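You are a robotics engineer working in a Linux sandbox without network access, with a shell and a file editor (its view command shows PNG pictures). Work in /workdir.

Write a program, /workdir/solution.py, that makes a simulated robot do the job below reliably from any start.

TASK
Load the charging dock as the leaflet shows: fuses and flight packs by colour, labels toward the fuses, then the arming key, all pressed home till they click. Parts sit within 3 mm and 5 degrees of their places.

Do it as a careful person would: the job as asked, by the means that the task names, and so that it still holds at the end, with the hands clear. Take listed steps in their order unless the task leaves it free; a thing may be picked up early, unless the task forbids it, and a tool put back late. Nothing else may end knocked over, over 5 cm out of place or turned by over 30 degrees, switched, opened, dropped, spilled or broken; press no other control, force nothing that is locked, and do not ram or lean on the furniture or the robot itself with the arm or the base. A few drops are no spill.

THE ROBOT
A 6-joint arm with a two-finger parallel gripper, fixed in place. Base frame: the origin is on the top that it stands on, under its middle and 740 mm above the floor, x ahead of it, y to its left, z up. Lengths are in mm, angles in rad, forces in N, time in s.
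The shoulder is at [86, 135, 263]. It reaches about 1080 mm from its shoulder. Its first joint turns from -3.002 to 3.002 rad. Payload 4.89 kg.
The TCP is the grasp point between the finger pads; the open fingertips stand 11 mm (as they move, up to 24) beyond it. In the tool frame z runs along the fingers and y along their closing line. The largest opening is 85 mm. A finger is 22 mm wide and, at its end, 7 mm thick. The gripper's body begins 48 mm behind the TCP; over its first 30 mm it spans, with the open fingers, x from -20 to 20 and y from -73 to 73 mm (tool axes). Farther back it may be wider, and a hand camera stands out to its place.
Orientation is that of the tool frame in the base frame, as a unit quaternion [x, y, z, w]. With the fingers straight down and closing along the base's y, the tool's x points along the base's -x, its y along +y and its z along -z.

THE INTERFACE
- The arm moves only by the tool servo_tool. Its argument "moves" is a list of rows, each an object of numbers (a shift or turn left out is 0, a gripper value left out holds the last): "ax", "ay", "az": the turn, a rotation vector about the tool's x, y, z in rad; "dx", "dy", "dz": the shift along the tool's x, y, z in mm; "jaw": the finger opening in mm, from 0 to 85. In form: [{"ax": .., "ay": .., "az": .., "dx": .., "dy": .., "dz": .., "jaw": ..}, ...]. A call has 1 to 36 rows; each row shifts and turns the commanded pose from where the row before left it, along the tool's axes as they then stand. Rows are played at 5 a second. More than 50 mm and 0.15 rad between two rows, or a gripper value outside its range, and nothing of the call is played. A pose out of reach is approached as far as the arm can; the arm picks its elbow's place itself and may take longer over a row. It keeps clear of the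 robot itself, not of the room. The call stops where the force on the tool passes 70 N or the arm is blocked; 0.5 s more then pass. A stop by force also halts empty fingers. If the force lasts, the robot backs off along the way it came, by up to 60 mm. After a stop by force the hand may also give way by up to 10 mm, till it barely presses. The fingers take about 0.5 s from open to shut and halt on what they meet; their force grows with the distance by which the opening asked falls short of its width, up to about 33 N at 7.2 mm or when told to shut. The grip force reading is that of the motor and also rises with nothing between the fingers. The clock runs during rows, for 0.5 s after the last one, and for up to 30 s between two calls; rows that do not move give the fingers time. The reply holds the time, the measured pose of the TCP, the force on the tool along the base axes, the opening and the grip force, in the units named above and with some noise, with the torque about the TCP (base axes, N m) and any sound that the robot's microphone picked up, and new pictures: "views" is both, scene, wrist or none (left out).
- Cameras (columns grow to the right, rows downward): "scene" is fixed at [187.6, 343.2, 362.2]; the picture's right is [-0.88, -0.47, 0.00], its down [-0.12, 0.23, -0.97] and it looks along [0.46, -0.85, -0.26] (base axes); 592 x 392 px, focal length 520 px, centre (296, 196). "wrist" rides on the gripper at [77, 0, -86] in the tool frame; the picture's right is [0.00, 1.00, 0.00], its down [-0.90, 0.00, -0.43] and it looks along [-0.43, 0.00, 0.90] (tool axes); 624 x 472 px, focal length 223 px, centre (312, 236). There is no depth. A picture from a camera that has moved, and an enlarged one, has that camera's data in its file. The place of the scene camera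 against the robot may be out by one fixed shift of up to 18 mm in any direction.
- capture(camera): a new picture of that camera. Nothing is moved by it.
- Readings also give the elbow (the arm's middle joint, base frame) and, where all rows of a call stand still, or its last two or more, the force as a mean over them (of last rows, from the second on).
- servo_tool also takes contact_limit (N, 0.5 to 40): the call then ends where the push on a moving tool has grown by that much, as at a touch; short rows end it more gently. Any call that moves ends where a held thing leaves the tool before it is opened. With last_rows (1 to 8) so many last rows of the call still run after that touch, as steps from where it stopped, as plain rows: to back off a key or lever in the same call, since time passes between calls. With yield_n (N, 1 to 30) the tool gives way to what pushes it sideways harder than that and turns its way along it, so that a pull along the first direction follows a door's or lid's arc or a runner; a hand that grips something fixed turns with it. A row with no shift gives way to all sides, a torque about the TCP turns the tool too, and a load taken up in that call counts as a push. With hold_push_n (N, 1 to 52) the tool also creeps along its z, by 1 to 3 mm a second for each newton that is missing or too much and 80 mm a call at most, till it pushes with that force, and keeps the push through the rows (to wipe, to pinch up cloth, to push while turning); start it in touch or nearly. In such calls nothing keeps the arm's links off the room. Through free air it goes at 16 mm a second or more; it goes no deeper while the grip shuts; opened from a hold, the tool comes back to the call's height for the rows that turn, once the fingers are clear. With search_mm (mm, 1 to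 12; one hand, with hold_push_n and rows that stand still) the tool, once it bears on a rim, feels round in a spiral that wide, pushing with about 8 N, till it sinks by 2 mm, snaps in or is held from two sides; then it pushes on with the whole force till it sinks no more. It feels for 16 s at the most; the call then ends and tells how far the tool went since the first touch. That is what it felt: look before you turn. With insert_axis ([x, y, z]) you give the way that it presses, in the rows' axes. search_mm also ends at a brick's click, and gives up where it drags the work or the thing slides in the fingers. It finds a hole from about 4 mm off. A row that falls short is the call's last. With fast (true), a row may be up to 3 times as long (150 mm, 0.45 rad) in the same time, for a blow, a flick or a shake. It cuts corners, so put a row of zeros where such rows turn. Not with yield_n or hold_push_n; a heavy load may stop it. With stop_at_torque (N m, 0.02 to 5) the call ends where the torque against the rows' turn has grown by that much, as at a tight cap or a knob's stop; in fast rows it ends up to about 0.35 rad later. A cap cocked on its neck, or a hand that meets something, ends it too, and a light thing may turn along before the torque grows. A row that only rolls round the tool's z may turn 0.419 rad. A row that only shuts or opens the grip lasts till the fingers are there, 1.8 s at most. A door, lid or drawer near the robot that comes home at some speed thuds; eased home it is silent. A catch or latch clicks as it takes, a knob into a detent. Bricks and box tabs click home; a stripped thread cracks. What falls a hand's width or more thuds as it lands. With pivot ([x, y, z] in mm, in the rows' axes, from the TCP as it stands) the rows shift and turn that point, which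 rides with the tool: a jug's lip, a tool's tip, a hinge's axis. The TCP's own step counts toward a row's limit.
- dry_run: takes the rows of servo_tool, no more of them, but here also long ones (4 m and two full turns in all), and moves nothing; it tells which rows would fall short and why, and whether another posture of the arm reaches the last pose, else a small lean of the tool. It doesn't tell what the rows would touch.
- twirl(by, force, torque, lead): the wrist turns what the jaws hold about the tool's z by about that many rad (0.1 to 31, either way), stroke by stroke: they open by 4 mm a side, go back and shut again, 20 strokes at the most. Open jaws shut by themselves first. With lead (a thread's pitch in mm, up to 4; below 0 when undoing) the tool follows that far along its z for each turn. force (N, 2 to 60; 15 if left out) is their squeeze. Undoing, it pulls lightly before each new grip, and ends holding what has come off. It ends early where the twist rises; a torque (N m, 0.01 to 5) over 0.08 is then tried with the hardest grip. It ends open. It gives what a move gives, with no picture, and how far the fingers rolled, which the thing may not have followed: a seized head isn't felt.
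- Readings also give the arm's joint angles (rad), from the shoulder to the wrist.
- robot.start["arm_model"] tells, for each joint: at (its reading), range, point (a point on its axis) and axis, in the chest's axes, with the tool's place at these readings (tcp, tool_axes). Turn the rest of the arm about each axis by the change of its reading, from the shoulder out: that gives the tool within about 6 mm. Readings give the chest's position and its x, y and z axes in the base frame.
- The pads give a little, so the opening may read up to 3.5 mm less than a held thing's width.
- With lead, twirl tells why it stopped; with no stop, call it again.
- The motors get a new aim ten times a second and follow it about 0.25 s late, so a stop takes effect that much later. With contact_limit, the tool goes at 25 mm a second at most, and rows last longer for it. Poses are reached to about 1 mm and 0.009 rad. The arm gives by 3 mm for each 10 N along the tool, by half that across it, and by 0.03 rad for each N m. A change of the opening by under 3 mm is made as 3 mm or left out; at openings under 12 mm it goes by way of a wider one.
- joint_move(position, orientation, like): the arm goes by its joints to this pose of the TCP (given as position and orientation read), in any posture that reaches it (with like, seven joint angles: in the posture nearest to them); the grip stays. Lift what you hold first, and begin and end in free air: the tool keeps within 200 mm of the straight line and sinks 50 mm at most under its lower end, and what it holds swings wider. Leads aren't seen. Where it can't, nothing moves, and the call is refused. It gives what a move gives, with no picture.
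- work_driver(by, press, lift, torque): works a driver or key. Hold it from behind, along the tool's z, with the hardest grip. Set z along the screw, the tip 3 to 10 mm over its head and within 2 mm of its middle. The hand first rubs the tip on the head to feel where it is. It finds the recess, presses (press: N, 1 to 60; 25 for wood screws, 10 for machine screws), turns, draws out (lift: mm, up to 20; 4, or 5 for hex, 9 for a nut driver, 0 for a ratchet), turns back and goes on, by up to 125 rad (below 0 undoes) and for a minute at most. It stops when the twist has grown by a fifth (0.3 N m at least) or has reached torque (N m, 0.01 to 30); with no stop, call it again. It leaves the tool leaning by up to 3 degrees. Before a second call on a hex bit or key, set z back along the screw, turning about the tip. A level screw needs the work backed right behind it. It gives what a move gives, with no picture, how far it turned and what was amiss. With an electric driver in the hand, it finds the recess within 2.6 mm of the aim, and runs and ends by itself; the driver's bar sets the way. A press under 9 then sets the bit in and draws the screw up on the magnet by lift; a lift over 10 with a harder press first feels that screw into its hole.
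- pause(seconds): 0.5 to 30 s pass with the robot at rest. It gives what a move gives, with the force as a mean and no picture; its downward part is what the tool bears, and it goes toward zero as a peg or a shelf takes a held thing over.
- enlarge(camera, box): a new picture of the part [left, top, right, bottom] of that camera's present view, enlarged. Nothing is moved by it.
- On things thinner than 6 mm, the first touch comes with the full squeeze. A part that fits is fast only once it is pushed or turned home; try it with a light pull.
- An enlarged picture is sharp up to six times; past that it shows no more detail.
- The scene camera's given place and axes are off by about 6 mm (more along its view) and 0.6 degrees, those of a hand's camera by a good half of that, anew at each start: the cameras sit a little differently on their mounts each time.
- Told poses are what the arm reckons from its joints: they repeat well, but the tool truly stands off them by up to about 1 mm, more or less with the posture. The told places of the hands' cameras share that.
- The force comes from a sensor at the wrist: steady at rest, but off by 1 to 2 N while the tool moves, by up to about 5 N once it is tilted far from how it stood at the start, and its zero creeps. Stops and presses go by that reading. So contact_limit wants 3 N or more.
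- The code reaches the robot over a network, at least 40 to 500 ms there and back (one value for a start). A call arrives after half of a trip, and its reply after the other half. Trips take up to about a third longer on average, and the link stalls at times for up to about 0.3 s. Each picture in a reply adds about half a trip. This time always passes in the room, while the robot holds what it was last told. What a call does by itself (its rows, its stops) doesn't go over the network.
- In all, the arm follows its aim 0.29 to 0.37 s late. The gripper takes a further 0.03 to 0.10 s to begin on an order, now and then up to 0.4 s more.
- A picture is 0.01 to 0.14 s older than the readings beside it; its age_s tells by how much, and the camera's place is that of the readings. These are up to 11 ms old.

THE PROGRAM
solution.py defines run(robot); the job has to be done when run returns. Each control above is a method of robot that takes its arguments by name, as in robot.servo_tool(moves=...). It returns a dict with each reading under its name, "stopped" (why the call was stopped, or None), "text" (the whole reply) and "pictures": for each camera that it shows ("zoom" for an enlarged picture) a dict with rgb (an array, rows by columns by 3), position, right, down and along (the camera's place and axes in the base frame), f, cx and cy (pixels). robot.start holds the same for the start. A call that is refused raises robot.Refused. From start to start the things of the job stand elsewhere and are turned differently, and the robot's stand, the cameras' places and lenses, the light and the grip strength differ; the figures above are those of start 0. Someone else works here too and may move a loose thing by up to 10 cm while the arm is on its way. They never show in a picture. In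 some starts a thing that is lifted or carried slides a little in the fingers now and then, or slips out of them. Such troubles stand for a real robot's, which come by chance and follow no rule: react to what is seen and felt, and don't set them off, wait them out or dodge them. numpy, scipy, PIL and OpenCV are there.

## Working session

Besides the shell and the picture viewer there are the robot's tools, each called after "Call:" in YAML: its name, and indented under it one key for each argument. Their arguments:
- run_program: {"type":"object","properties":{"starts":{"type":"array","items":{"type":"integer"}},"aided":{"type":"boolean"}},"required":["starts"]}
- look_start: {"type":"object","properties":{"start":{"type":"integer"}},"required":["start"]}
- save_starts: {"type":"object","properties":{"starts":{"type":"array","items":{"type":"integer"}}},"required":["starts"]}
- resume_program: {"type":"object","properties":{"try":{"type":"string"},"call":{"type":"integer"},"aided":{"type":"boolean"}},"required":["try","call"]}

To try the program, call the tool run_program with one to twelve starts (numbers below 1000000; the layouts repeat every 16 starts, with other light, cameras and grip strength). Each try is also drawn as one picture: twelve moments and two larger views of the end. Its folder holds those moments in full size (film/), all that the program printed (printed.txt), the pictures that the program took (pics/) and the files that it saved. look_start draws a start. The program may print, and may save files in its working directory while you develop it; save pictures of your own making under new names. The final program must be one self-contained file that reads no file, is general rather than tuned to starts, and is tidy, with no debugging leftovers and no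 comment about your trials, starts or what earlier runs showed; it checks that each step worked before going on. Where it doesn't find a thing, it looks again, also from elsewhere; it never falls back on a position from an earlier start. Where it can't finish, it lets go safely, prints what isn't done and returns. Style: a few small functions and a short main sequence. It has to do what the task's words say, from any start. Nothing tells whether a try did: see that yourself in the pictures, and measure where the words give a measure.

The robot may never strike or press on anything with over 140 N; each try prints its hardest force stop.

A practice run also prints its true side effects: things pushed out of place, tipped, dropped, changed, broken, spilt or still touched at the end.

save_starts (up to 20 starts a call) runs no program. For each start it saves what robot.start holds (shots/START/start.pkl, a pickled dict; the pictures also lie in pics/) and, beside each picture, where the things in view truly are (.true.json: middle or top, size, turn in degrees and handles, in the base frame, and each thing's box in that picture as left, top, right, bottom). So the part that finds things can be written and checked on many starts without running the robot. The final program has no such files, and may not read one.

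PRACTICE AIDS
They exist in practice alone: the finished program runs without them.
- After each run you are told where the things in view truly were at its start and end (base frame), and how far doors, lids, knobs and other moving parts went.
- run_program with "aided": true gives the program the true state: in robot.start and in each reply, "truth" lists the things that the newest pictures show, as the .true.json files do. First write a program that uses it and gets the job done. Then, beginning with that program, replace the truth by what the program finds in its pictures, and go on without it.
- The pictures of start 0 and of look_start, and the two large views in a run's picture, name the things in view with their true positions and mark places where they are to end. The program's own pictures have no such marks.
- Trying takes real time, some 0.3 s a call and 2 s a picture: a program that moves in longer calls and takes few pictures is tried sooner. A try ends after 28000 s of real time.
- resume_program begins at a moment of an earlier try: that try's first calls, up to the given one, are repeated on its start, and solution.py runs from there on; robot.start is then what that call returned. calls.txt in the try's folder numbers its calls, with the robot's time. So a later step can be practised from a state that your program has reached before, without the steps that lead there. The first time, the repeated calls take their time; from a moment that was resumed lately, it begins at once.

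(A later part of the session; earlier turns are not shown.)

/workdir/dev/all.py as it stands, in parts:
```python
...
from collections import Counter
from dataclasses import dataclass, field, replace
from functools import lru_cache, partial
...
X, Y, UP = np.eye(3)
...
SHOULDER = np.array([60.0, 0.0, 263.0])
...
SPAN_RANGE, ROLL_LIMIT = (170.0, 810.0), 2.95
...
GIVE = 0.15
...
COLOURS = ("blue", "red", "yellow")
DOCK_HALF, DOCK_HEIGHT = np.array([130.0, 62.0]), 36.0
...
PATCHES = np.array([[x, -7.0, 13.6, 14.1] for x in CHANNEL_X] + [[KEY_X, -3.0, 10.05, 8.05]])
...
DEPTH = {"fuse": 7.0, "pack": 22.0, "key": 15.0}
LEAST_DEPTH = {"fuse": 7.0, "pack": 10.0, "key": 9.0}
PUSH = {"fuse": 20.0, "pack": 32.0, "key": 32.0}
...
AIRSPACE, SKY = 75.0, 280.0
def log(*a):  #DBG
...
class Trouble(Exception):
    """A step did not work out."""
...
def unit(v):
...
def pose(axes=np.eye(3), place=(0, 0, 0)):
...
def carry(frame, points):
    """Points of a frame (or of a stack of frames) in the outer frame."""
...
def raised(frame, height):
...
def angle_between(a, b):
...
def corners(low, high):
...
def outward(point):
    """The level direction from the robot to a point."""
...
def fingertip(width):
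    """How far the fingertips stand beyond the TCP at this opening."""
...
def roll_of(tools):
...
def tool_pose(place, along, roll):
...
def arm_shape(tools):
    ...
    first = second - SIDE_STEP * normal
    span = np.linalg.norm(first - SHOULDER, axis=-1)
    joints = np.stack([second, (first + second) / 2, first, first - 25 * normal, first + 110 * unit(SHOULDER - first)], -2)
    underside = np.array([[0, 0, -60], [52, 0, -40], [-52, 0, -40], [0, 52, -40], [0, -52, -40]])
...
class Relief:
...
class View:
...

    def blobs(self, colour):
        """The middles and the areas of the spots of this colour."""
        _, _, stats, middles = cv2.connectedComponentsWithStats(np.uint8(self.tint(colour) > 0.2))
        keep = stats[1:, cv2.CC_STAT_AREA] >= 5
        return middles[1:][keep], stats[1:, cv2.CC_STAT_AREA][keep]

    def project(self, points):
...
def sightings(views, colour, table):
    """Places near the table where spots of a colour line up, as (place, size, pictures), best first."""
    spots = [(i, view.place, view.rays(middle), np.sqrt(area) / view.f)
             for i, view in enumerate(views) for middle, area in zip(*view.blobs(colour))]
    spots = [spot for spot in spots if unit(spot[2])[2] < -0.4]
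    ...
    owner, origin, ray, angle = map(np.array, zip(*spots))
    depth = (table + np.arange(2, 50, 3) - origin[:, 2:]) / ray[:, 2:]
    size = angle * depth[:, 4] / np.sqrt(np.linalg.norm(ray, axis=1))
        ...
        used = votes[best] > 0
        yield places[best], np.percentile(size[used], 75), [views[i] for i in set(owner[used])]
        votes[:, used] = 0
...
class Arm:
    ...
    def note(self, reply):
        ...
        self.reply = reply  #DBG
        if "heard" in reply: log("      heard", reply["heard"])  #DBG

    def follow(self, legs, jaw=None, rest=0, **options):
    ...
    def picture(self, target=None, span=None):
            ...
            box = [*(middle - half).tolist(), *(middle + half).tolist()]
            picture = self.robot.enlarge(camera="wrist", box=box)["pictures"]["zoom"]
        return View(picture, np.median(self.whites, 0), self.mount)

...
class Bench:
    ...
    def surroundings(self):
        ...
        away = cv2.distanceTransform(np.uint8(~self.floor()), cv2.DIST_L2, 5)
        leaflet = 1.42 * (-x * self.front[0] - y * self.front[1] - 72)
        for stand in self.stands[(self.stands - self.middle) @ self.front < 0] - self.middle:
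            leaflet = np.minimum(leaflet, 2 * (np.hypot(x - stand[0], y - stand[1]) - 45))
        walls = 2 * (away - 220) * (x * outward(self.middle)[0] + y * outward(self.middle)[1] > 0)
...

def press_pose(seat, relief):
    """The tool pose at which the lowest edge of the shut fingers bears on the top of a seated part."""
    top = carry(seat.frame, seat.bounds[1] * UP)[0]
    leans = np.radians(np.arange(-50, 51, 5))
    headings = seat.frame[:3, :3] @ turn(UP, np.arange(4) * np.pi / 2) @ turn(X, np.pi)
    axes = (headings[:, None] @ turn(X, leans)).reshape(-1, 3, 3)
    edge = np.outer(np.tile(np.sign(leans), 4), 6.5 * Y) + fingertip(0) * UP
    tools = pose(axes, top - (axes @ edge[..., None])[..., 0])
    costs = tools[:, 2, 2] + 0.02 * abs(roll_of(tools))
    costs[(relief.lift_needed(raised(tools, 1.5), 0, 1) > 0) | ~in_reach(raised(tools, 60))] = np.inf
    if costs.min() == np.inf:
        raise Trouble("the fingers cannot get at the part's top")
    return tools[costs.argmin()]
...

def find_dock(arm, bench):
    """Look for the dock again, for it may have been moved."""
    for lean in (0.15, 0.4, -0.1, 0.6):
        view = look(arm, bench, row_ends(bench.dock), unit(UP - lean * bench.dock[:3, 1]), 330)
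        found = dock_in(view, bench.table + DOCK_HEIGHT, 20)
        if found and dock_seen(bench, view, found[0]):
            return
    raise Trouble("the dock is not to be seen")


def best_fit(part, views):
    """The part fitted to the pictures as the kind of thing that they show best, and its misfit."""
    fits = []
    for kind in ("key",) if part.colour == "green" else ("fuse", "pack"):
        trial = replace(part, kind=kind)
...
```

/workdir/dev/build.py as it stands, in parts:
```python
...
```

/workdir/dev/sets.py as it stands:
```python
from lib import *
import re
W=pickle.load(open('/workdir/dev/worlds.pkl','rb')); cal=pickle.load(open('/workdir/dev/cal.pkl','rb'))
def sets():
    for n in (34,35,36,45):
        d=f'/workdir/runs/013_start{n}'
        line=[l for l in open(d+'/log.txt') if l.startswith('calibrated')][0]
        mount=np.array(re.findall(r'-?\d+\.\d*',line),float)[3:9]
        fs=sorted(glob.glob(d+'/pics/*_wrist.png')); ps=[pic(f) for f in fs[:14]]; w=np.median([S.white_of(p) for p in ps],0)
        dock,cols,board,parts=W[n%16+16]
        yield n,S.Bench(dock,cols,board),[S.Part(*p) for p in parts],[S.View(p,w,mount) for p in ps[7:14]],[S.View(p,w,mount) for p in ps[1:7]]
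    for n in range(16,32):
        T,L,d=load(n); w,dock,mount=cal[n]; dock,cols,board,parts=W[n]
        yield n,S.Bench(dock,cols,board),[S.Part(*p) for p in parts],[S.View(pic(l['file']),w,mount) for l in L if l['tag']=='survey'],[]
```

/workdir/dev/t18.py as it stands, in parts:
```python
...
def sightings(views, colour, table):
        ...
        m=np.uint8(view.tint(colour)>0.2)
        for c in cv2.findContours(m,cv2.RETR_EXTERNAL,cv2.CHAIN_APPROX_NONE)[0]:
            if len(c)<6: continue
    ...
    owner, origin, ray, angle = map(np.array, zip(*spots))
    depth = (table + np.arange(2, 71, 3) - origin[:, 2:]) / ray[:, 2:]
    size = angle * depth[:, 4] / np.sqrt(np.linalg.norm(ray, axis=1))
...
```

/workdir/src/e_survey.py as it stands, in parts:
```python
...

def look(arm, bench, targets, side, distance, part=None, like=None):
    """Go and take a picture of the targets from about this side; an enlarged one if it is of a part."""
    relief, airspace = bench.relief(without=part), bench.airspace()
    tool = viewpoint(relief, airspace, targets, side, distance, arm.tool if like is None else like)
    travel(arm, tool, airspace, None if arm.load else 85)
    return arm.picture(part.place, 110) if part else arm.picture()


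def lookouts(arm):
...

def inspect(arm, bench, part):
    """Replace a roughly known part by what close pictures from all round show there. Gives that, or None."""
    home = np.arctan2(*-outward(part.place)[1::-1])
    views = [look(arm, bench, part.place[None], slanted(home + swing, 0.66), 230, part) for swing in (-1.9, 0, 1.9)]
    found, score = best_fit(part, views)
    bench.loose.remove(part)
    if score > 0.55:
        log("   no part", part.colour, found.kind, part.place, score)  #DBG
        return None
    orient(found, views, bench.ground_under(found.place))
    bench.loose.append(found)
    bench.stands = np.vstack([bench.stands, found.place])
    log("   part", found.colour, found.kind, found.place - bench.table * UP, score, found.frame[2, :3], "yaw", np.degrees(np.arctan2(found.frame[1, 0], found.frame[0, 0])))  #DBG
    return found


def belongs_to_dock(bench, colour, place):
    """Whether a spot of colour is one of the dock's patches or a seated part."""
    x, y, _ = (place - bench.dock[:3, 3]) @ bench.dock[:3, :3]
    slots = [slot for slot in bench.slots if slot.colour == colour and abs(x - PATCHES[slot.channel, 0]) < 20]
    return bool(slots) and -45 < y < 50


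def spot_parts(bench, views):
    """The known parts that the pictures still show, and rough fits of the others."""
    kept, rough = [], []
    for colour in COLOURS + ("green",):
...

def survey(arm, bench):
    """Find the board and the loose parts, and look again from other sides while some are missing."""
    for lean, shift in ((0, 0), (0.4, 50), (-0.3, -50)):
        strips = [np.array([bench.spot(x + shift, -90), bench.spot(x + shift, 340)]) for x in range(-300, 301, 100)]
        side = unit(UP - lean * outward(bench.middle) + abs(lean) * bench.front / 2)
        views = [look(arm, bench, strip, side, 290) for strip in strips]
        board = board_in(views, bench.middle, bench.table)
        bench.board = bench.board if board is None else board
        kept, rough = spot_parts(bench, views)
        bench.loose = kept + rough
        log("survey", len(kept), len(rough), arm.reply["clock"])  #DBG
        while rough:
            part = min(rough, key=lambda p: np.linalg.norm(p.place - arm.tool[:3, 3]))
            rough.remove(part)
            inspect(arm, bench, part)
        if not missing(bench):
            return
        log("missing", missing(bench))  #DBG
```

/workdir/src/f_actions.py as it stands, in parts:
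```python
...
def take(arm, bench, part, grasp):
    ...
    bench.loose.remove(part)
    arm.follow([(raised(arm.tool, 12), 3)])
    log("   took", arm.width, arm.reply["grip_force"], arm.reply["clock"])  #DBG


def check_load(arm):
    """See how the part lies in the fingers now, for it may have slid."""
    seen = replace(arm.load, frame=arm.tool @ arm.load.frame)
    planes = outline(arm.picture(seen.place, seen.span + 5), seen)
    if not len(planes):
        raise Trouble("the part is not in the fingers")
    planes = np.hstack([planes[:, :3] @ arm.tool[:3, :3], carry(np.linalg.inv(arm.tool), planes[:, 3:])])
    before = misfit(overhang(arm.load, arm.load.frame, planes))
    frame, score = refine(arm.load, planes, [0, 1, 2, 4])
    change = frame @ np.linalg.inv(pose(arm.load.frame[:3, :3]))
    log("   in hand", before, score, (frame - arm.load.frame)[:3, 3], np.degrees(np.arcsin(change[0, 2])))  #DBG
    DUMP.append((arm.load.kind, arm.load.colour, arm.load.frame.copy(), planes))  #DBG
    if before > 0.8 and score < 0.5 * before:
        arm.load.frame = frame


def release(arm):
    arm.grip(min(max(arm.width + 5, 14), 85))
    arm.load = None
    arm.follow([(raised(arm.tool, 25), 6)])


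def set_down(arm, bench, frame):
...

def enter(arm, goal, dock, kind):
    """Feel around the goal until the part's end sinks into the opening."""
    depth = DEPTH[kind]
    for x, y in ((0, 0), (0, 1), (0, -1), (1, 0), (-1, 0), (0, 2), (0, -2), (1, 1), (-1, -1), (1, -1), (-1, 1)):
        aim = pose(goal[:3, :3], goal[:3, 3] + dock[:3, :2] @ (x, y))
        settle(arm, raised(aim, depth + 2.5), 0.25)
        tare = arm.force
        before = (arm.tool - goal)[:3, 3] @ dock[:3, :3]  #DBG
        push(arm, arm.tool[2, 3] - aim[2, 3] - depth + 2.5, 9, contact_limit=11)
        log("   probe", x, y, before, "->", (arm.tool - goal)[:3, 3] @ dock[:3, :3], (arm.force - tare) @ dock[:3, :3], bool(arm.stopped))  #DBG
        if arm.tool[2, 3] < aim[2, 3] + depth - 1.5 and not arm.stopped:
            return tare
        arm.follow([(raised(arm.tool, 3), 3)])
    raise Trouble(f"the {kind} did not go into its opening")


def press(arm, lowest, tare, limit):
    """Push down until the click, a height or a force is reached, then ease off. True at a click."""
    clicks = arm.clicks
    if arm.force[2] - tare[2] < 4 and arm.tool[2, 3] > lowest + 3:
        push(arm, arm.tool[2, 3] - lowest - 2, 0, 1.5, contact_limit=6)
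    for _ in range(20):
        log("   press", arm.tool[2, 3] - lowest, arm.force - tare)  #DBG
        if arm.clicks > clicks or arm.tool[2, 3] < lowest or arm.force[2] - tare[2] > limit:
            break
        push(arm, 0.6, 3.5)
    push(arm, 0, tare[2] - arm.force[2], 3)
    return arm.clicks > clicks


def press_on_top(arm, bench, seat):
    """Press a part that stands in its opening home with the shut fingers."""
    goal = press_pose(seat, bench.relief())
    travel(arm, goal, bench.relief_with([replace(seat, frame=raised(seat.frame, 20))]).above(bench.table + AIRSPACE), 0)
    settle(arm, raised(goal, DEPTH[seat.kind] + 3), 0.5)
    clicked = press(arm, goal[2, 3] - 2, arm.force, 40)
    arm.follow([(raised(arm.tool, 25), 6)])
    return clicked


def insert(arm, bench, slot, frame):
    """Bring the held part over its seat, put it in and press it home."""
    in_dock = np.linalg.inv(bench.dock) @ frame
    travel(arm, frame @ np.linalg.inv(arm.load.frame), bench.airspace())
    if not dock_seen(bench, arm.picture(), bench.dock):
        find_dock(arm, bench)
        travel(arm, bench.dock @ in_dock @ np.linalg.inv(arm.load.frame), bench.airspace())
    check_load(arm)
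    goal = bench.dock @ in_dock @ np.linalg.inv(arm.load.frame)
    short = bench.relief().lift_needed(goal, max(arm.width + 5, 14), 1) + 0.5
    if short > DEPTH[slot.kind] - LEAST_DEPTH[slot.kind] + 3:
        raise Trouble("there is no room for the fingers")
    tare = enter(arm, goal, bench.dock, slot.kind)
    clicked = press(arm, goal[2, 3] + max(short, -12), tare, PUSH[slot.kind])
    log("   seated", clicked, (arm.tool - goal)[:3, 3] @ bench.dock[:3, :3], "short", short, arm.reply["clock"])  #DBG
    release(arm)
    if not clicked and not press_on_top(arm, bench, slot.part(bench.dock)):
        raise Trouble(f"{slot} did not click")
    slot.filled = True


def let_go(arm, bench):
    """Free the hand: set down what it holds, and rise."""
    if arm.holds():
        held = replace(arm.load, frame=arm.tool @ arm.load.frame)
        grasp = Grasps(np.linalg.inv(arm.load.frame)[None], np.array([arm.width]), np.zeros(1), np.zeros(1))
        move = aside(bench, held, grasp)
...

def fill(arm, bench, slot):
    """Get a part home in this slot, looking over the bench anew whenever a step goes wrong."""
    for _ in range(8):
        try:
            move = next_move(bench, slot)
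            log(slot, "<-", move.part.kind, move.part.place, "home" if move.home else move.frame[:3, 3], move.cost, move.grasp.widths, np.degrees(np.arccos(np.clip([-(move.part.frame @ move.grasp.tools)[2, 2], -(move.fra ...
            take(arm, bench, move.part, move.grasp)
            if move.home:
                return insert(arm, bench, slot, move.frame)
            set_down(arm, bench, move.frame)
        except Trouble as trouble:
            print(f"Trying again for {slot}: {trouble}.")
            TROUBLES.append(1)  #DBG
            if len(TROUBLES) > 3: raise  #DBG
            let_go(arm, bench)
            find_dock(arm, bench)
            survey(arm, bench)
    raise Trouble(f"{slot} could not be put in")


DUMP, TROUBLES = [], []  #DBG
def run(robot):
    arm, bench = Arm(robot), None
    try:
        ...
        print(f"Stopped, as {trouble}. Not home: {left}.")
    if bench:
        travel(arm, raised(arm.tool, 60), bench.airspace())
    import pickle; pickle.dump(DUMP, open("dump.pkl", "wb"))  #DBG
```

```bash
cd /workdir && python3 - <<'E'
import re
def sub(f,a,b,n=1):
    s=open(f).read(); assert s.count(a)>=1,(f,a); open(f,'w').write(s.replace(a,b,n))
def subfn(f,name,new):
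    s=open(f).read(); m=re.search(r'^def '+name+r'\(.*?(?=^\S|\Z)',s,re.S|re.M); assert m,name
    open(f,'w').write(s[:m.start()]+(new.strip('\n')+'\n\n\n' if new else '')+s[m.end():])
open('dev/ed.py','w').write('''import re
def sub(f,a,b,n=1):
    s=open(f).read(); assert s.count(a)>=1,(f,a); open(f,'w').write(s.replace(a,b,n))
def subfn(f,name,new):
    s=open(f).read(); m=re.search(r'^def '+name+r'\\(.*?(?=^\\S|\\Z)',s,re.S|re.M); assert m,name
    last=m.end()==len(s)
    open(f,'w').write(s[:m.start()]+(new.strip('\\n')+('\\n' if last else '\\n\\n\\n') if new else '')+s[m.end():])
A,B,C,D,E,F=['/workdir/src/'+n+'.py' for n in 'a_geometry b_vision c_arm d_plan e_survey f_actions'.split()]
''')
E
cp -r src dev/src_013 && cat > /tmp/e1.py <<'E'
import sys; sys.path.insert(0,'/workdir/dev')
from ed import *
sub(A,'''    span = np.linalg.norm(first - SHOULDER, axis=-1)
''','''    ahead = ((first - SHOULDER) * np.cross(normal, UP)).sum(-1)
    span = np.where(ahead < SPAN_RANGE[0], ahead, np.linalg.norm(first - SHOULDER, axis=-1))
''')
# blobs with solidity
sub(B,'''    def blobs(self, colour):
        """The middles and the areas of the spots of this colour."""
        _, _, stats, middles = cv2.connectedComponentsWithStats(np.uint8(self.tint(colour) > 0.2))
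        keep = stats[1:, cv2.CC_STAT_AREA] >= 5
        return middles[1:][keep], stats[1:, cv2.CC_STAT_AREA][keep]
''','''    def blobs(self, colour, solid=0.0):
        """The middles and the areas of the spots of this colour that fill a share of their hulls."""
        mask, found = np.uint8(self.tint(colour) > 0.2), []
        for contour in cv2.findContours(mask, cv2.RETR_LIST, cv2.CHAIN_APPROX_NONE)[0]:
            if len(contour) >= 6:
                hull = cv2.fillConvexPoly(np.zeros_like(mask), cv2.convexHull(contour), 1) > 0
                if mask[hull].mean() > max(solid, 0.4):
                    found.append([*np.argwhere(hull).mean(0)[::-1], hull.sum()])
        found = np.reshape(found, (-1, 3))
        return found[:, :2], found[:, 2]
''')
sub(B,'cv2.RETR_LIST','cv2.RETR_EXTERNAL')
sub(B,'max(solid, 0.4)','solid')
sub(B,'''line up, as (place, size, pictures), best first."""''','''line up, with their sizes, best first."""''')
sub(B,'zip(*view.blobs(colour))]','zip(*view.blobs(colour, 0.7))]')
sub(B,'np.arange(2, 50, 3)','np.arange(2, 71, 3)')
sub(B,'''np.percentile(size[used], 75), [views[i] for i in set(owner[used])]''','np.percentile(size[used], 75)')

sub(D,'''        leaflet = 1.42 * (-x * self.front[0] - y * self.front[1] - 72)
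        for stand in self.stands[(self.stands - self.middle) @ self.front < 0] - self.middle:
''','''        beside = np.maximum(abs(x * self.front[1] - y * self.front[0]) - 180, 0)
        leaflet = 1.42 * (0.5 * beside - x * self.front[0] - y * self.front[1] - 72)
        for stand in self.stands[(self.stands - self.middle) @ self.front < 60] - self.middle:
''')
subfn(D,'press_pose','''
def press_pose(seat, relief):
    """The most upright tool pose at which the shut fingertips lie on the middle of a seated part's top."""
    top = carry(seat.frame, seat.bounds[1] * UP)[0]
    along = np.repeat(-dome((0.1, 0.2, 0.3, 0.4), 24), 9, axis=0)
    tools = tool_pose(top - fingertip(0) * along, along, np.resize(np.linspace(-2, 2, 9), len(along)))
    costs = tools[:, 2, 2] + 0.001 * abs(roll_of(tools))
    costs[(relief.lift_needed(tools, 0, 1) > 5) | ~in_reach(raised(tools, 60))] = np.inf
    if costs.min() == np.inf:
        raise Trouble("the fingers cannot get at the part's top")
    return tools[costs.argmin()]
''')

subfn(E,'look','''
def look(arm, bench, targets, side, distance, part=None, like=None):
    """Go and take a picture of the targets from about this side; an enlarged one if it is of a part."""
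    relief, airspace = bench.relief(without=part), bench.airspace()
    tool = viewpoint(relief, airspace, targets, side, distance, arm.tool if like is None else like)
    travel(arm, tool, airspace, None if arm.load else 85)
    return arm.picture(part.place, part.span + 50) if part else arm.picture()
''')
subfn(E,'inspect','''
def inspect(arm, bench, part):
    """Replace a roughly known part by what close pictures from all round show there. Gives that, or None."""
    home = np.arctan2(*-outward(part.place)[1::-1])
    try:
        views = [look(arm, bench, part.place[None], slanted(home + swing, 0.66), 230, part) for swing in (-1.9, 0, 1.9)]
    finally:
        bench.loose.remove(part)
    found, score = best_fit(part, views)
    ground = bench.ground_under(found.place)
    if score < 0.55:
        orient(found, views, ground)
    if score > 0.55 or not -4 < found.corners[:, 2].min() - ground < 11:
        log("   no part", part.colour, part.kind, part.place, found.kind, found.place, score)  #DBG
        return None
    bench.loose = [other for other in bench.loose if not same_thing(found, other)] + [found]
    bench.stands = np.vstack([bench.stands, found.place])
    log("   part", found.colour, found.kind, found.place - bench.table * UP, "moved", found.place - part.place, score, found.frame[2, :3], "yaw", np.degrees(np.arctan2(found.frame[1, 0], found.frame[0, 0])))  #DBG
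    return found


def same_thing(part, spot):
    """Whether a roughly known part is only a spot of colour on this one."""
    local = carry(np.linalg.inv(part.frame), spot.place)[0]
    return spot.colour == part.colour and (abs(local) < part.half + (8 if spot.kind == "pack" else 1)).all()
''')
subfn(E,'belongs_to_dock','''
def belongs_to_dock(bench, colour, place):
    """Whether a spot of colour is one of the dock's patches or a seated part."""
    x, y, z = (place - bench.dock[:3, 3]) @ bench.dock[:3, :3]
    slots = [slot for slot in bench.slots if slot.colour == colour and abs(x - PATCHES[slot.channel, 0]) < 20]
    return bool(slots) and -45 < y < 50 or z < -6 and bench.ground_under(place) == bench.dock[2, 3]
''')
subfn(E,'spot_parts','''
def still_there(part, views):
    outlines = [planes for planes in (outline(view, part) for view in views) if len(planes)]
    return sum(misfit(overhang(part, part.frame, planes)) < 0.9 for planes in outlines) >= 2


def spot_parts(bench, views):
    """Rough guesses at the parts that the pictures show and that are not yet known."""
    rough = []
    for colour in COLOURS + ("green",):
        for place, size in sightings(views, colour, bench.table):
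            kind = "key" if colour == "green" else "pack" if size > 18 else "fuse"
            ground, offset = bench.ground_under(place), place - bench.middle
            if size < 8 or place[2] - ground > (36 if kind == "pack" else 21) or belongs_to_dock(bench, colour, place):
                continue
            part = Part(kind, colour, pose(place=[*place[:2], ground + 22 if kind == "pack" else place[2]]))
            known = any(same_thing(other, part) for other in bench.loose)
            if not known and offset @ bench.front > -150 and np.linalg.norm(offset) < 520:
                rough.append(part)
    return rough
''')
subfn(E,'survey','''
def survey(arm, bench):
    """Find the board and the loose parts, and look again from other sides while some are missing."""
    for lean, shift in ((0, 0), (0.4, 40), (-0.3, -40)):
        views = []
        for way, step in product((1, -1), range(5)):
            along = way * (130 * step - 290) + shift
            side = unit(UP + 0.3 * way * np.cross(bench.front, UP) + lean * bench.front)
            with suppress(Trouble):
                views.append(look(arm, bench, np.array([bench.spot(along, -90), bench.spot(along, 340)]), side, 290))
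        board = board_in(views, bench.middle, bench.table)
        bench.board = bench.board if board is None else board
        known = bench.loose = [part for part in bench.loose if still_there(part, views)]
        rough = spot_parts(bench, views)
        bench.loose = known + rough
        log("survey", len(views), len(known), len(rough), arm.reply["clock"])  #DBG
        while rough := [part for part in rough if part in bench.loose]:
            with suppress(Trouble):
                inspect(arm, bench, min(rough, key=lambda part: np.linalg.norm(part.place - arm.tool[:3, 3])))
        if not missing(bench):
            return
        log("missing", missing(bench))  #DBG
''')
sub(A,'from dataclasses','from contextlib import suppress\nfrom dataclasses')

subfn(C,'push','''
def bear(arm, tare, force):
    """Shift the aim so that the tool bears straight down with a force; the arm gives twice as much along the tool."""
    along, excess = arm.tool[:3, 2], arm.force - tare - force * UP
    shift = GIVE * (excess + along * (along @ excess))
    arm.follow([(pose(arm.tool[:3, :3], arm.tool[:3, 3] + shift), 2)], rest=2)
''')
E
python3 /tmp/e1.py && sed -n '/^def dock_seen/,/^def find_dock/p' src/e_survey.py | head -3
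```

```text
def dock_seen(bench, view, dock):
    """Take the dock's frame from a picture if that shows it near this one."""
    edges = patch_edges(view, dock, 3)
```

```bash
cd /workdir && cat > /tmp/e2.py <<'E'
import sys; sys.path.insert(0,'/workdir/dev')
from ed import *
subfn(E,'dock_seen','''
def dock_seen(bench, view):
    """The dock's frame by the patches' edges that are in plain sight, if it stands near where it is taken to."""
    pixels, points, normals = patch_edges(view, bench.dock, 3)
    starts = raised(pose(place=carry(bench.dock, points)), 3)[:, None, :3, 3]
    sight = starts + np.arange(0, 70, 2)[:, None] * unit(view.place - starts)
    plain = bench.relief().depth(sight, 3) < 0
    if plain.sum() < 24:
        log("   few edges", len(plain), plain.sum())  #DBG
        return None
    fitted, _, (miss,) = fit_dock([view], [(pixels[plain], points[plain], normals[plain])], bench.dock)
    log("   dock", len(plain), plain.sum(), miss, (np.linalg.inv(bench.dock) @ fitted)[:3, 3], 100 * angle_between(fitted, bench.dock), "view", (view.place - bench.dock[:3, 3]) @ bench.dock[:3, :3])  #DBG
    return fitted if miss < 0.4 and abs(fitted[2, 3] - bench.table - DOCK_HEIGHT) < 3 else None
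''')
subfn(E,'find_dock','''
def find_dock(arm, bench):
    """Look for the dock again, for it may have been moved."""
    for lean in (0.15, 0.4, -0.1, 0.6):
        view = look(arm, bench, row_ends(bench.dock), unit(UP - lean * bench.dock[:3, 1]), 300)
        found = dock_in(view, bench.table + DOCK_HEIGHT, 20)
        if found and found[1] == [slot.colour for slot in bench.slots[:6]]:
            bench.dock = found[0]
            fitted = dock_seen(bench, view)
            if fitted is not None:
                bench.dock = fitted
                return
    raise Trouble("the dock is not to be seen")
''')
subfn(F,'check_load','''
def check_load(arm):
    """See how the part lies in the fingers now, for it may have slid."""
    seen = replace(arm.load, frame=arm.tool @ arm.load.frame)
    view = arm.picture(seen.place, seen.span + 5)
    planes = outline(view, seen)
    if not len(planes):
        raise Trouble("the part is not in the fingers")
    planes = np.hstack([planes[:, :3] @ arm.tool[:3, :3], carry(np.linalg.inv(arm.tool), planes[:, 3:])])
    before = misfit(overhang(arm.load, arm.load.frame, planes))
    frame, score = refine(arm.load, planes, [0, 1, 2, 4])
    change = frame @ np.linalg.inv(pose(arm.load.frame[:3, :3]))
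    log("   in hand", before, score, (frame - arm.load.frame)[:3, 3], np.degrees(np.arcsin(change[0, 2])), "truth", *truth_of(arm, seen))  #DBG
    DUMP.append(dict(kind=seen.kind, colour=seen.colour, load=arm.load.frame.copy(), tool=arm.tool, camera=view.frame, f=view.f, centre=view.centre, rgb=np.uint8(view.rgb.clip(0, 255)), truth=truth_of(arm, seen), width=arm.width, clock=arm.reply["clock"]))  #DBG


def truth_of(arm, part):  #DBG
    things = [t for t in arm.truth if t["name"].split()[-1] == part.kind and "centre" in t]  #DBG
    if not things: return [None]  #DBG
    t = min(things, key=lambda t: np.linalg.norm(t["centre"] - part.corners.mean(0)))  #DBG
    return (t["centre"] - part.corners.mean(0)) @ arm.tool[:3, :3], t["tilt"] - np.degrees(np.arccos(min(1, part.frame[2, 2]))), (t["yaw"] - np.degrees(np.arctan2(part.frame[1, 0], part.frame[0, 0])) + 90) % 180 - 90  #DBG
''')
sub(C,'''            picture = self.robot.enlarge(camera="wrist", box=box)["pictures"]["zoom"]
''','''            self.truth = (reply := self.robot.enlarge(camera="wrist", box=box)).get("truth", []); picture = reply["pictures"]["zoom"]  #DBG
            if False:  #DBG
             picture = self.robot.enlarge(camera="wrist", box=box)["pictures"]["zoom"]
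''')
subfn(F,'enter','''
def enter(arm, goal, dock, kind):
    """Feel around the goal until the part's end sinks into the opening. Gives the force reading without load."""
    rim = goal[2, 3] + DEPTH[kind]
    for x, y in ((0, 0), (0, 1), (0, -1), (1, 0), (-1, 0), (0, 2), (0, -2), (1, 1), (-1, -1), (1, -1), (-1, 1)):
        aim = pose(goal[:3, :3], goal[:3, 3] + 1.3 * dock[:3, :2] @ (x, y))
        settle(arm, raised(aim, DEPTH[kind] + 3), 0.3)
        arm.follow([], rest=3)
        tare = arm.force
        before = (arm.tool - goal)[:3, 3] @ dock[:3, :3]  #DBG
        arm.follow([(raised(arm.tool, rim - 5 - arm.tool[2, 3]), 0.7)], contact_limit=3)
        touch = arm.tool[2, 3]
        log("   probe", x, y, before, "->", (arm.tool - goal)[:3, 3] @ dock[:3, :3], (arm.force - tare) @ dock[:3, :3], bool(arm.stopped))  #DBG
        for force in (5, 8, 9):
            if arm.tool[2, 3] < min(touch - 1, rim - 1) or arm.tool[2, 3] < rim - 3:
                return tare
            bear(arm, tare, force)
            log("      bear", force, (arm.tool - goal)[:3, 3] @ dock[:3, :3], (arm.force - tare) @ dock[:3, :3])  #DBG
        if arm.tool[2, 3] < min(touch - 1, rim - 1):
            return tare
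        arm.follow([(raised(arm.tool, 5), 3)])
    raise Trouble(f"the {kind} did not go into its opening")
''')
subfn(F,'press','''
def press(arm, lowest, tare, limit):
    """Push straight down until the click, a height or a force is reached, then ease off. True at a click."""
    clicks, force = arm.clicks, 0
    if arm.force[2] - tare[2] < 3 and arm.tool[2, 3] > lowest + 3:
        arm.follow([(raised(arm.tool, lowest + 2 - arm.tool[2, 3]), 1.2)], contact_limit=4)
    for _ in range(24):
        log("      press", force, (arm.tool - GOAL[0])[:3, 3] @ GOAL[1][:3, :3], (arm.force - tare) @ GOAL[1][:3, :3])  #DBG
        if arm.clicks > clicks or arm.tool[2, 3] < lowest or arm.force[2] - tare[2] > limit:
            break
        force = max(arm.force[2] - tare[2], 0) + 4
        bear(arm, tare, force)
    bear(arm, tare, 1)
    return arm.clicks > clicks
''')
subfn(F,'press_on_top','''
def press_on_top(arm, bench, seat):
    """Press a part that stands in its opening home with the shut fingers."""
    goal = press_pose(seat, bench.relief())
    GOAL[:] = goal, bench.dock  #DBG
    travel(arm, goal, bench.relief_with([replace(seat, frame=raised(seat.frame, 20))]).above(bench.table + AIRSPACE), 0)
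    settle(arm, raised(goal, DEPTH[seat.kind] + 6), 0.5)
    arm.follow([], rest=3)
    clicked = press(arm, goal[2, 3] - 4, arm.force, 40)
    arm.follow([(raised(arm.tool, 25), 6)])
    return clicked
''')
subfn(F,'insert','''
def insert(arm, bench, slot, frame):
    """Bring the held part over its seat, put it in and press it home."""
    in_dock = np.linalg.inv(bench.dock) @ frame
    travel(arm, frame @ np.linalg.inv(arm.load.frame), bench.airspace())
    seen = dock_seen(bench, arm.picture())
    if seen is None or np.linalg.norm((seen @ in_dock - frame)[:2, 3]) > 2:
        find_dock(arm, bench)
        travel(arm, bench.dock @ in_dock @ np.linalg.inv(arm.load.frame), bench.airspace())
    else: log("   by hover", (seen @ in_dock - frame)[:3, 3] @ bench.dock[:3, :3])  #DBG
    check_load(arm)
    goal = bench.dock @ in_dock @ np.linalg.inv(arm.load.frame)
    GOAL[:] = goal, bench.dock  #DBG
    short = bench.relief().lift_needed(goal, max(arm.width + 5, 14), 1) + 0.5
    if short > DEPTH[slot.kind] - LEAST_DEPTH[slot.kind] + 3:
        raise Trouble("there is no room for the fingers")
    clicks = arm.clicks
    tare = enter(arm, goal, bench.dock, slot.kind)
    clicked = arm.clicks > clicks or press(arm, goal[2, 3] + max(short, -12), tare, PUSH[slot.kind])
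    log("   seated", clicked, (arm.tool - goal)[:3, 3] @ bench.dock[:3, :3], "short", short, arm.reply["clock"])  #DBG
    release(arm)
    if not clicked and not press_on_top(arm, bench, slot.part(bench.dock)):
        print("NO CLICK", slot); slot.filled = True; return  #DBG
        raise Trouble(f"{slot} did not click")
    slot.filled = True
''')
subfn(F,'fill','''
def fill(arm, bench, slot):
    """Get a part home in this slot, looking over the bench anew whenever a step has gone wrong."""
    troubled = False
    for _ in range(10):
        try:
            if troubled:
                let_go(arm, bench)
                find_dock(arm, bench)
                survey(arm, bench)
            troubled, move = False, next_move(bench, slot)
            log(slot, "<-", move.part.kind, move.part.place, "home" if move.home else move.frame[:3, 3], move.cost, move.grasp.widths, np.degrees(np.arccos(np.clip([-(move.part.frame @ move.grasp.tools)[2, 2], -(move.frame @ move.grasp.tools)[2, 2]], -1, 1))))  #DBG
            take(arm, bench, move.part, move.grasp)
            if move.home:
                return insert(arm, bench, slot, move.frame)
            set_down(arm, bench, move.frame)
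        except Trouble as trouble:
            print(f"Trying again for {slot}: {trouble}.")
            log("TROUBLE", trouble); TROUBLES.append(1)  #DBG
            if len(TROUBLES) > 4: raise  #DBG
            troubled = True
    raise Trouble(f"{slot} could not be put in")
''')
sub(F,'DUMP, TROUBLES = [], []  #DBG','')  if 'DUMP, TROUBLES' in open(F).read() else None
sub(F,'def run(robot):','DUMP, TROUBLES, GOAL = [], [], []  #DBG\ndef run(robot):')
sub(F,'''    arm.follow([(raised(arm.tool, 12), 3)])
''','''    check_load(arm)  #DBG
    arm.follow([(raised(arm.tool, 12), 3)])
''')
sub(F,'''    if bench:
        travel(arm, raised(arm.tool, 60), bench.airspace())
''','''    if bench:
        with suppress(Trouble):
            travel(arm, raised(arm.tool, 60), bench.airspace())
''')
E
python3 /tmp/e2.py && python3 dev/build.py && python3 dev/fake.py 0 4 12 | cut -c1-250; sed -n '/^DUMP/,$p' src/f_actions.py
```

```text
1428 lines
0 38 12 3.5 unreach 0 zmax 330.0  -2.0/0 -1.2/29 0.9/29 0.9/34 1.4/0 t=21 | -0.2/0 -0.1/0 -0.0/0 0.0/0 0.1/0 2.5/0 2.6/0
4 31 12 3.8 unreach 0 zmax 330.0  -2.0/0 -1.7/29 0.7/29 1.2/14 1.2/0 t=17 | 1.9/0 2.1/0 2.2/0 2.3/0 2.4/0 2.5/0 2.6/14
12 38 12 3.7 unreach 0 zmax 330.0  -2.0/0 -1.7/29 0.7/29 0.9/34 1.4/0 t=20 | -0.4/0 -0.3/0 -0.2/0 -0.1/0 -0.1/0 -0.0/0 2.6/0
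DUMP, TROUBLES, GOAL = [], [], []  #DBG
def run(robot):
    arm, bench = Arm(robot), None
    try:
        bench = find_bench(arm)
        calibrate(arm, bench)
        survey(arm, bench)
        for slot in bench.slots:
            fill(arm, bench, slot)
        print("The dock is loaded.")
    except (Trouble, robot.Refused) as trouble:
        left = ", ".join(str(slot) for slot in bench.slots if not slot.filled) if bench else "all parts"
        print(f"Stopped, as {trouble}. Not home: {left}.")
    if bench:
        with suppress(Trouble):
            travel(arm, raised(arm.tool, 60), bench.airspace())
    import pickle; pickle.dump(DUMP, open("dump.pkl", "wb"))  #DBG
```

```bash
cd /workdir && cat > /tmp/e3.py <<'E'
import sys; sys.path.insert(0,'/workdir/dev')
from ed import *
sub(C,'''            self.truth = (reply := self.robot.enlarge(camera="wrist", box=box)).get("truth", []); picture = reply["pictures"]["zoom"]  #DBG
            if False:  #DBG
             picture =''','''            picture =''')
sub(C,'''        if "heard" in reply: log("      heard", reply["heard"])  #DBG
''','')
sub(F,'for t in arm.truth','for t in arm.robot.truth')
sub(F,'''def run(robot):
''','''class Spy:  #DBG
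    def __init__(s, robot): s.robot, s.start, s.Refused, s.truth, s.n = robot, robot.start, robot.Refused, [], 0  #DBG
    def __getattr__(s, name):  #DBG
        def call(**k):  #DBG
            r = getattr(s.robot, name)(**k); s.n += 1  #DBG
            if r.get("truth"): s.truth = r["truth"]  #DBG
            if "heard" in r: log("      heard", r["heard"], name, "call", s.n)  #DBG
            if r.get("stopped") and "as much as was asked" not in r["stopped"]: log("      STOP", r["stopped"][:150], "call", s.n)  #DBG
            return r  #DBG
        return call  #DBG
def run(robot):
    robot = Spy(robot)  #DBG
''')
sub(F,'''            log(slot, "<-",''','''            log("call", arm.robot.n, slot, "<-",''')
sub(F,'''    import pickle; pickle.dump(DUMP, open("dump.pkl", "wb"))  #DBG''','''    import pickle, gzip; pickle.dump(DUMP, gzip.open("dump.pkl.gz", "wb"))  #DBG''')
E
python3 /tmp/e3.py && python3 dev/build.py
```

```text
1436 lines
```

Call:
run_program:
  starts: [34,35,36,45]
  aided: true

```text
start 34: the program ran to its end; ended at 947 s after 509 calls; force stops 0; side effects: none; picture: runs/015_start34/film.png
truly, at the start (base frame, mm): charging dock middle [682.0, -217.0, 22.0], turned -172.0 degrees; blue fuse middle [595.0, -106.0, 3.0], turned -98.0 degrees; blue flight pack middle [936.0, -230.0, 29.0], turned -168.0 degrees; red fuse middle [624.0, -8.0, 11.0], turned -81.0 degrees; red flight pack middle [734.0, -103.0, 29.0], turned 41.0 degrees; yellow fuse middle [542.0, 56.0, 10.0], turned 167.0 degrees; yellow flight pack middle [893.0, 7.0, 29.0], turned 157.0 degrees; red fuse middle [543.0, -99.0, 3.0], turned 154.0 degrees; red flight pack middle [812.0, 30.0, 29.0], turned -136.0 degrees; blue fuse middle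 [672.0, 81.0, 3.0], turned -16.0 degrees; blue flight pack middle [704.0, 35.0, 29.0], turned 6.0 degrees; yellow fuse middle [692.0, -105.0, 3.0], turned 98.0 degrees; yellow flight pack middle [739.0, -18.0, 29.0], turned 126.0 degrees; arming key middle [518.0, -158.0, 21.0], turned -18.0 degrees; folded teal t-shirt middle [383.0, -85.0, 31.0], turned -179.0 degrees; folded teal t-shirt middle [376.0, -89.0, 10.0], turned 179.0 degrees
truly, at the end (base frame, mm): charging dock middle [682.0, -218.0, 22.0], turned -172.0 degrees; blue fuse middle [781.0, -171.0, 46.0], turned 8.0 degrees; blue flight pack middle [936.0, -230.0, 29.0], turned -168.0 degrees; red fuse middle [624.0, -8.0, 11.0], turned -81.0 degrees; red flight pack middle [734.0, -103.0, 29.0], turned 41.0 degrees; yellow fuse middle [542.0, 56.0, 10.0], turned 167.0 degrees; yellow flight pack middle [893.0, 7.0, 29.0], turned 157.0 degrees; red fuse middle [745.0, -176.0, 46.0], turned 8.0 degrees; red flight pack middle [812.0, 30.0, 29.0], turned -136.0 degrees; blue fuse middle [672.0, 81.0, 3.0], turned -16.0 degrees; blue flight pack middle [704.0, 35.0, 29.0], turned 6.0 degrees; yellow fuse middle [576.0, -119.0, 3.0], turned -180.0 degrees; yellow flight pack middle [739.0, -18.0, 29.0], turned 126.0 degrees; arming key middle [518.0, -158.0, 21.0], turned -18.0 degrees; folded teal t-shirt middle [383.0, -85.0, 31.0], turned -179.0 degrees; folded teal t-shirt middle [376.0, -89.0, 10.0], turned 179.0 degrees
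NO CLICK the blue fuse of channel 1
NO CLICK the red fuse of channel 2
Trying again for the yellow fuse of channel 3: the yellow fuse is not where it was put.
Trying again for the yellow fuse of channel 3: the arm did not get to its place (None).
Trying again for the yellow fuse of channel 3: the arm did not get to its place (None).
Trying again for the yellow fuse of channel 3: the arm did not get to its place (None).
Trying again for the yellow fuse of channel 3: the arm did not get to its place (None).
Stopped, as the arm did not get to its place (None). Not home: the yellow fuse of channel 3, the red fuse of channel 4, the blue fuse of channel 5, the yellow fuse of channel 6, the blue pack of channel 1, the red pack of channel 2, the yellow pack of channel 3, the red pack of channel 4, the blue pack of channel 5, the yellow pack of channel 6, the arming key.

start 35: the program ran to its end; ended at 2603 s after 1526 calls; force stops 1, the hardest at 70 N; side effects: none; picture: runs/015_start35/film.png
truly, at the start (base frame, mm): charging dock middle [1017.0, -187.0, -38.0], turned -99.0 degrees; blue fuse middle [855.0, -286.0, -49.0], turned -34.0 degrees; blue flight pack middle [950.0, 27.0, -31.0], turned -119.0 degrees; red fuse middle [743.0, -274.0, -57.0], turned 178.0 degrees; red flight pack middle [837.0, -171.0, -31.0], turned -11.0 degrees; yellow fuse middle [793.0, -348.0, -42.0], turned -172.0 degrees; yellow flight pack middle [728.0, -2.0, -31.0], turned 70.0 degrees; red fuse middle [842.0, -338.0, -49.0], turned -10.0 degrees; red flight pack middle [835.0, -100.0, -31.0], turned -106.0 degrees; blue fuse middle [724.0, -396.0, -57.0], turned -61.0 degrees; blue flight pack middle [733.0, -198.0, -31.0], turned 50.0 degrees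; yellow fuse middle [900.0, -137.0, -57.0], turned 42.0 degrees; yellow flight pack middle [908.0, -19.0, -31.0], turned 92.0 degrees; arming key middle [967.0, -352.0, -39.0], turned -37.0 degrees; duster middle [239.0, 20.0, 4.0], its own corners [[164.0, -74.0, 1.0], [333.0, -63.0, 1.0], [320.0, 116.0, 1.0], [157.0, 103.0, 1.0]], 95% lying open
truly, at the end (base frame, mm): charging dock middle [1018.0, -187.0, -38.0], turned -99.0 degrees; blue fuse middle [980.0, -221.0, -13.0], turned 81.0 degrees; blue flight pack middle [1060.0, -88.0, -9.0], turned -99.0 degrees; red fuse middle [986.0, -185.0, -13.0], turned 81.0 degrees; red flight pack middle [1042.0, -194.0, -8.0], turned -99.0 degrees; yellow fuse middle [991.0, -150.0, -13.0], turned -99.0 degrees; yellow flight pack middle [1031.0, -264.0, -8.0], turned -99.0 degrees; red fuse middle [997.0, -115.0, -13.0], turned 81.0 degrees; red flight pack middle [1054.0, -123.0, -9.0], turned -99.0 degrees; blue flight pack middle [1037.0, -229.0, -8.0], turned -99.0 degrees; yellow fuse middle [974.0, -256.0, -13.0], turned 81.0 degrees; yellow flight pack middle [1048.0, -159.0, -8.0], turned -99.0 degrees; arming key middle [1026.0, -302.0, -17.0], turned 81.0 degrees; dock leaflet middle [1258.0, -220.0, 73.0], turned -95.0 degrees; folded teal t-shirt middle [885.0, -517.0, -29.0], turned -89.0 degrees; folded teal t-shirt middle [889.0, -524.0, -50.0], turned -91.0 degrees
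Trying again for the blue fuse of channel 1: the fuse did not go into its opening.
NO CLICK the blue fuse of channel 1
NO CLICK the red fuse of channel 2
NO CLICK the yellow fuse of channel 3
NO CLICK the red fuse of channel 4
NO CLICK the blue fuse of channel 5
NO CLICK the yellow fuse of channel 6
NO CLICK the blue pack of channel 1
NO CLICK the red pack of channel 2
NO CLICK the yellow pack of channel 3
NO CLICK the red pack of channel 4
NO CLICK the blue pack of channel 5
NO CLICK the yellow pack of channel 6
NO CLICK the arming key
The dock is loaded.

start 36: the program ran to its end; ended at 1553 s after 930 calls; force stops 0; side effects: dock fuse2 is still touched; picture: runs/015_start36/film.png
truly, at the start (base frame, mm): charging dock middle [821.0, -142.0, 22.0], turned -164.0 degrees; blue fuse middle [634.0, 34.0, 11.0], turned -3.0 degrees; blue flight pack middle [954.0, 7.0, 29.0], turned -99.0 degrees; red fuse middle [696.0, 39.0, 11.0], turned -106.0 degrees; red flight pack middle [815.0, -3.0, 29.0], turned -156.0 degrees; yellow fuse middle [602.0, 49.0, 11.0], turned 156.0 degrees; yellow flight pack middle [877.0, 114.0, 29.0], turned -74.0 degrees; red fuse middle [615.0, -45.0, 3.0], turned 109.0 degrees; red flight pack middle [827.0, 72.0, 29.0], turned -94.0 degrees; blue fuse middle [645.0, 70.0, 19.0], turned 180.0 degrees; blue flight pack middle [778.0, 92.0, 29.0], turned -139.0 degrees; yellow fuse middle [683.0, -5.0, 11.0], turned 153.0 degrees; yellow flight pack middle [891.0, 8.0, 29.0], turned -128.0 degrees; arming key middle [619.0, -106.0, 21.0], turned -48.0 degrees; folded teal t-shirt middle [433.0, -35.0, 31.0], turned -179.0 degrees; folded teal t-shirt middle [426.0, -39.0, 10.0], turned 179.0 degrees
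truly, at the end (base frame, mm): charging dock middle [821.0, -142.0, 22.0], turned -164.0 degrees; blue fuse middle [776.0, -122.0, 46.0], turned 16.0 degrees; blue flight pack middle [954.0, 7.0, 29.0], turned -99.0 degrees; red fuse middle [809.0, -112.0, 46.0], turned 16.0 degrees; red flight pack middle [815.0, -3.0, 29.0], turned -156.0 degrees; yellow fuse middle [742.0, -133.0, 114.0], turned 16.0 degrees; yellow flight pack middle [877.0, 114.0, 29.0], turned -74.0 degrees; red fuse middle [879.0, -92.0, 47.0], turned 16.0 degrees; red flight pack middle [827.0, 72.0, 29.0], turned -94.0 degrees; blue fuse middle [913.0, -82.0, 46.0], turned -164.0 degrees; blue flight pack middle [778.0, 92.0, 29.0], turned -139.0 degrees; yellow fuse middle [845.0, -102.0, 47.0], turned -164.0 degrees; yellow flight pack middle [891.0, 8.0, 29.0], turned -128.0 degrees; arming key middle [619.0, -106.0, 21.0], turned -48.0 degrees; dock leaflet middle [699.0, -393.0, 133.0], turned 170.0 degrees; folded teal t-shirt middle [434.0, -35.0, 31.0], turned -179.0 degrees
NO CLICK the blue fuse of channel 1
NO CLICK the red fuse of channel 2
NO CLICK the yellow fuse of channel 3
Trying again for the red fuse of channel 4: the arm did not get to its place (None).
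Trying again for the red fuse of channel 4: the arm did not get to its place (None).
Trying again for the red fuse of channel 4: the arm did not get to its place (None).
Trying again for the red fuse of channel 4: the arm did not get to its place (None).
NO CLICK the red fuse of channel 4
NO CLICK the blue fuse of channel 5
Trying again for the yellow fuse of channel 6: the fuse did not go into its opening.
Stopped, as the fuse did not go into its opening. Not home: the yellow fuse of channel 6, the blue pack of channel 1, the red pack of channel 2, the yellow pack of channel 3, the red pack of channel 4, the blue pack of channel 5, the yellow pack of channel 6, the arming key.

start 45: the program ran to its end; ended at 1003 s after 686 calls; force stops 0; side effects: none; picture: runs/015_start45/film.png
truly, at the start (base frame, mm): charging dock middle [694.0, -122.0, 22.0], turned -174.0 degrees; blue fuse middle [550.0, -7.0, 3.0], turned 157.0 degrees; blue flight pack middle [765.0, 89.0, 29.0], turned 22.0 degrees; red fuse middle [709.0, 158.0, 3.0], turned 57.0 degrees; red flight pack middle [687.0, 1.0, 29.0], turned -32.0 degrees; yellow fuse middle [540.0, 120.0, 19.0], turned 180.0 degrees; yellow flight pack middle [928.0, 91.0, 29.0], turned 11.0 degrees; red fuse middle [559.0, 90.0, 11.0], turned 166.0 degrees; red flight pack middle [786.0, 147.0, 29.0], turned 176.0 degrees; blue fuse middle [586.0, 175.0, 3.0], turned -148.0 degrees; blue flight pack middle [847.0, 91.0, 29.0], turned 43.0 degrees; yellow fuse middle [739.0, 11.0, 3.0], turned -48.0 degrees; yellow flight pack middle [854.0, 30.0, 29.0], turned -42.0 degrees; arming key middle [525.0, -66.0, 21.0], turned -124.0 degrees; folded teal t-shirt middle [383.0, 15.0, 31.0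], turned -179.0 degrees; folded teal t-shirt middle [376.0, 11.0, 10.0], turned 179.0 degrees
truly, at the end (base frame, mm): charging dock middle [694.0, -123.0, 22.0], turned -174.0 degrees; blue fuse middle [796.0, -80.0, 46.0], turned 6.0 degrees; blue flight pack middle [765.0, 89.0, 29.0], turned 22.0 degrees; red fuse middle [760.0, -83.0, 46.0], turned 6.0 degrees; red flight pack middle [687.0, 1.0, 29.0], turned -32.0 degrees; yellow fuse middle [723.0, -87.0, 46.0], turned -174.0 degrees; yellow flight pack middle [928.0, 91.0, 29.0], turned 11.0 degrees; red fuse middle [688.0, -91.0, 46.0], turned 6.0 degrees; red flight pack middle [786.0, 147.0, 29.0], turned 176.0 degrees; blue fuse middle [569.0, -28.0, 3.0], turned -165.0 degrees; blue flight pack middle [847.0, 91.0, 29.0], turned 43.0 degrees; yellow fuse middle [739.0, 11.0, 3.0], turned -48.0 degrees; yellow flight pack middle [854.0, 30.0, 29.0], turned -42.0 degrees; arming key middle [525.0, -66.0, 21.0], turned -124.0 degrees; folded teal t-shirt middle [383.0, 15.0, 31.0], turned -179.0 degrees; folded teal t-shirt middle [376.0, 11.0, 10.0], turned 179.0 degrees
NO CLICK the blue fuse of channel 1
NO CLICK the red fuse of channel 2
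NO CLICK the yellow fuse of channel 3
NO CLICK the red fuse of channel 4
Trying again for the blue fuse of channel 5: the arm did not get to its place (None).
Trying again for the blue fuse of channel 5: the arm did not get to its place (None).
Trying again for the blue fuse of channel 5: the arm did not get to its place (None).
Trying again for the blue fuse of channel 5: the arm did not get to its place (None).
Trying again for the blue fuse of channel 5: the arm did not get to its place (None).
Stopped, as the arm did not get to its place (None). Not home: the blue fuse of channel 5, the yellow fuse of channel 6, the blue pack of channel 1, the red pack of channel 2, the yellow pack of channel 3, the red pack of channel 4, the blue pack of channel 5, the yellow pack of channel 6, the arming key.
```

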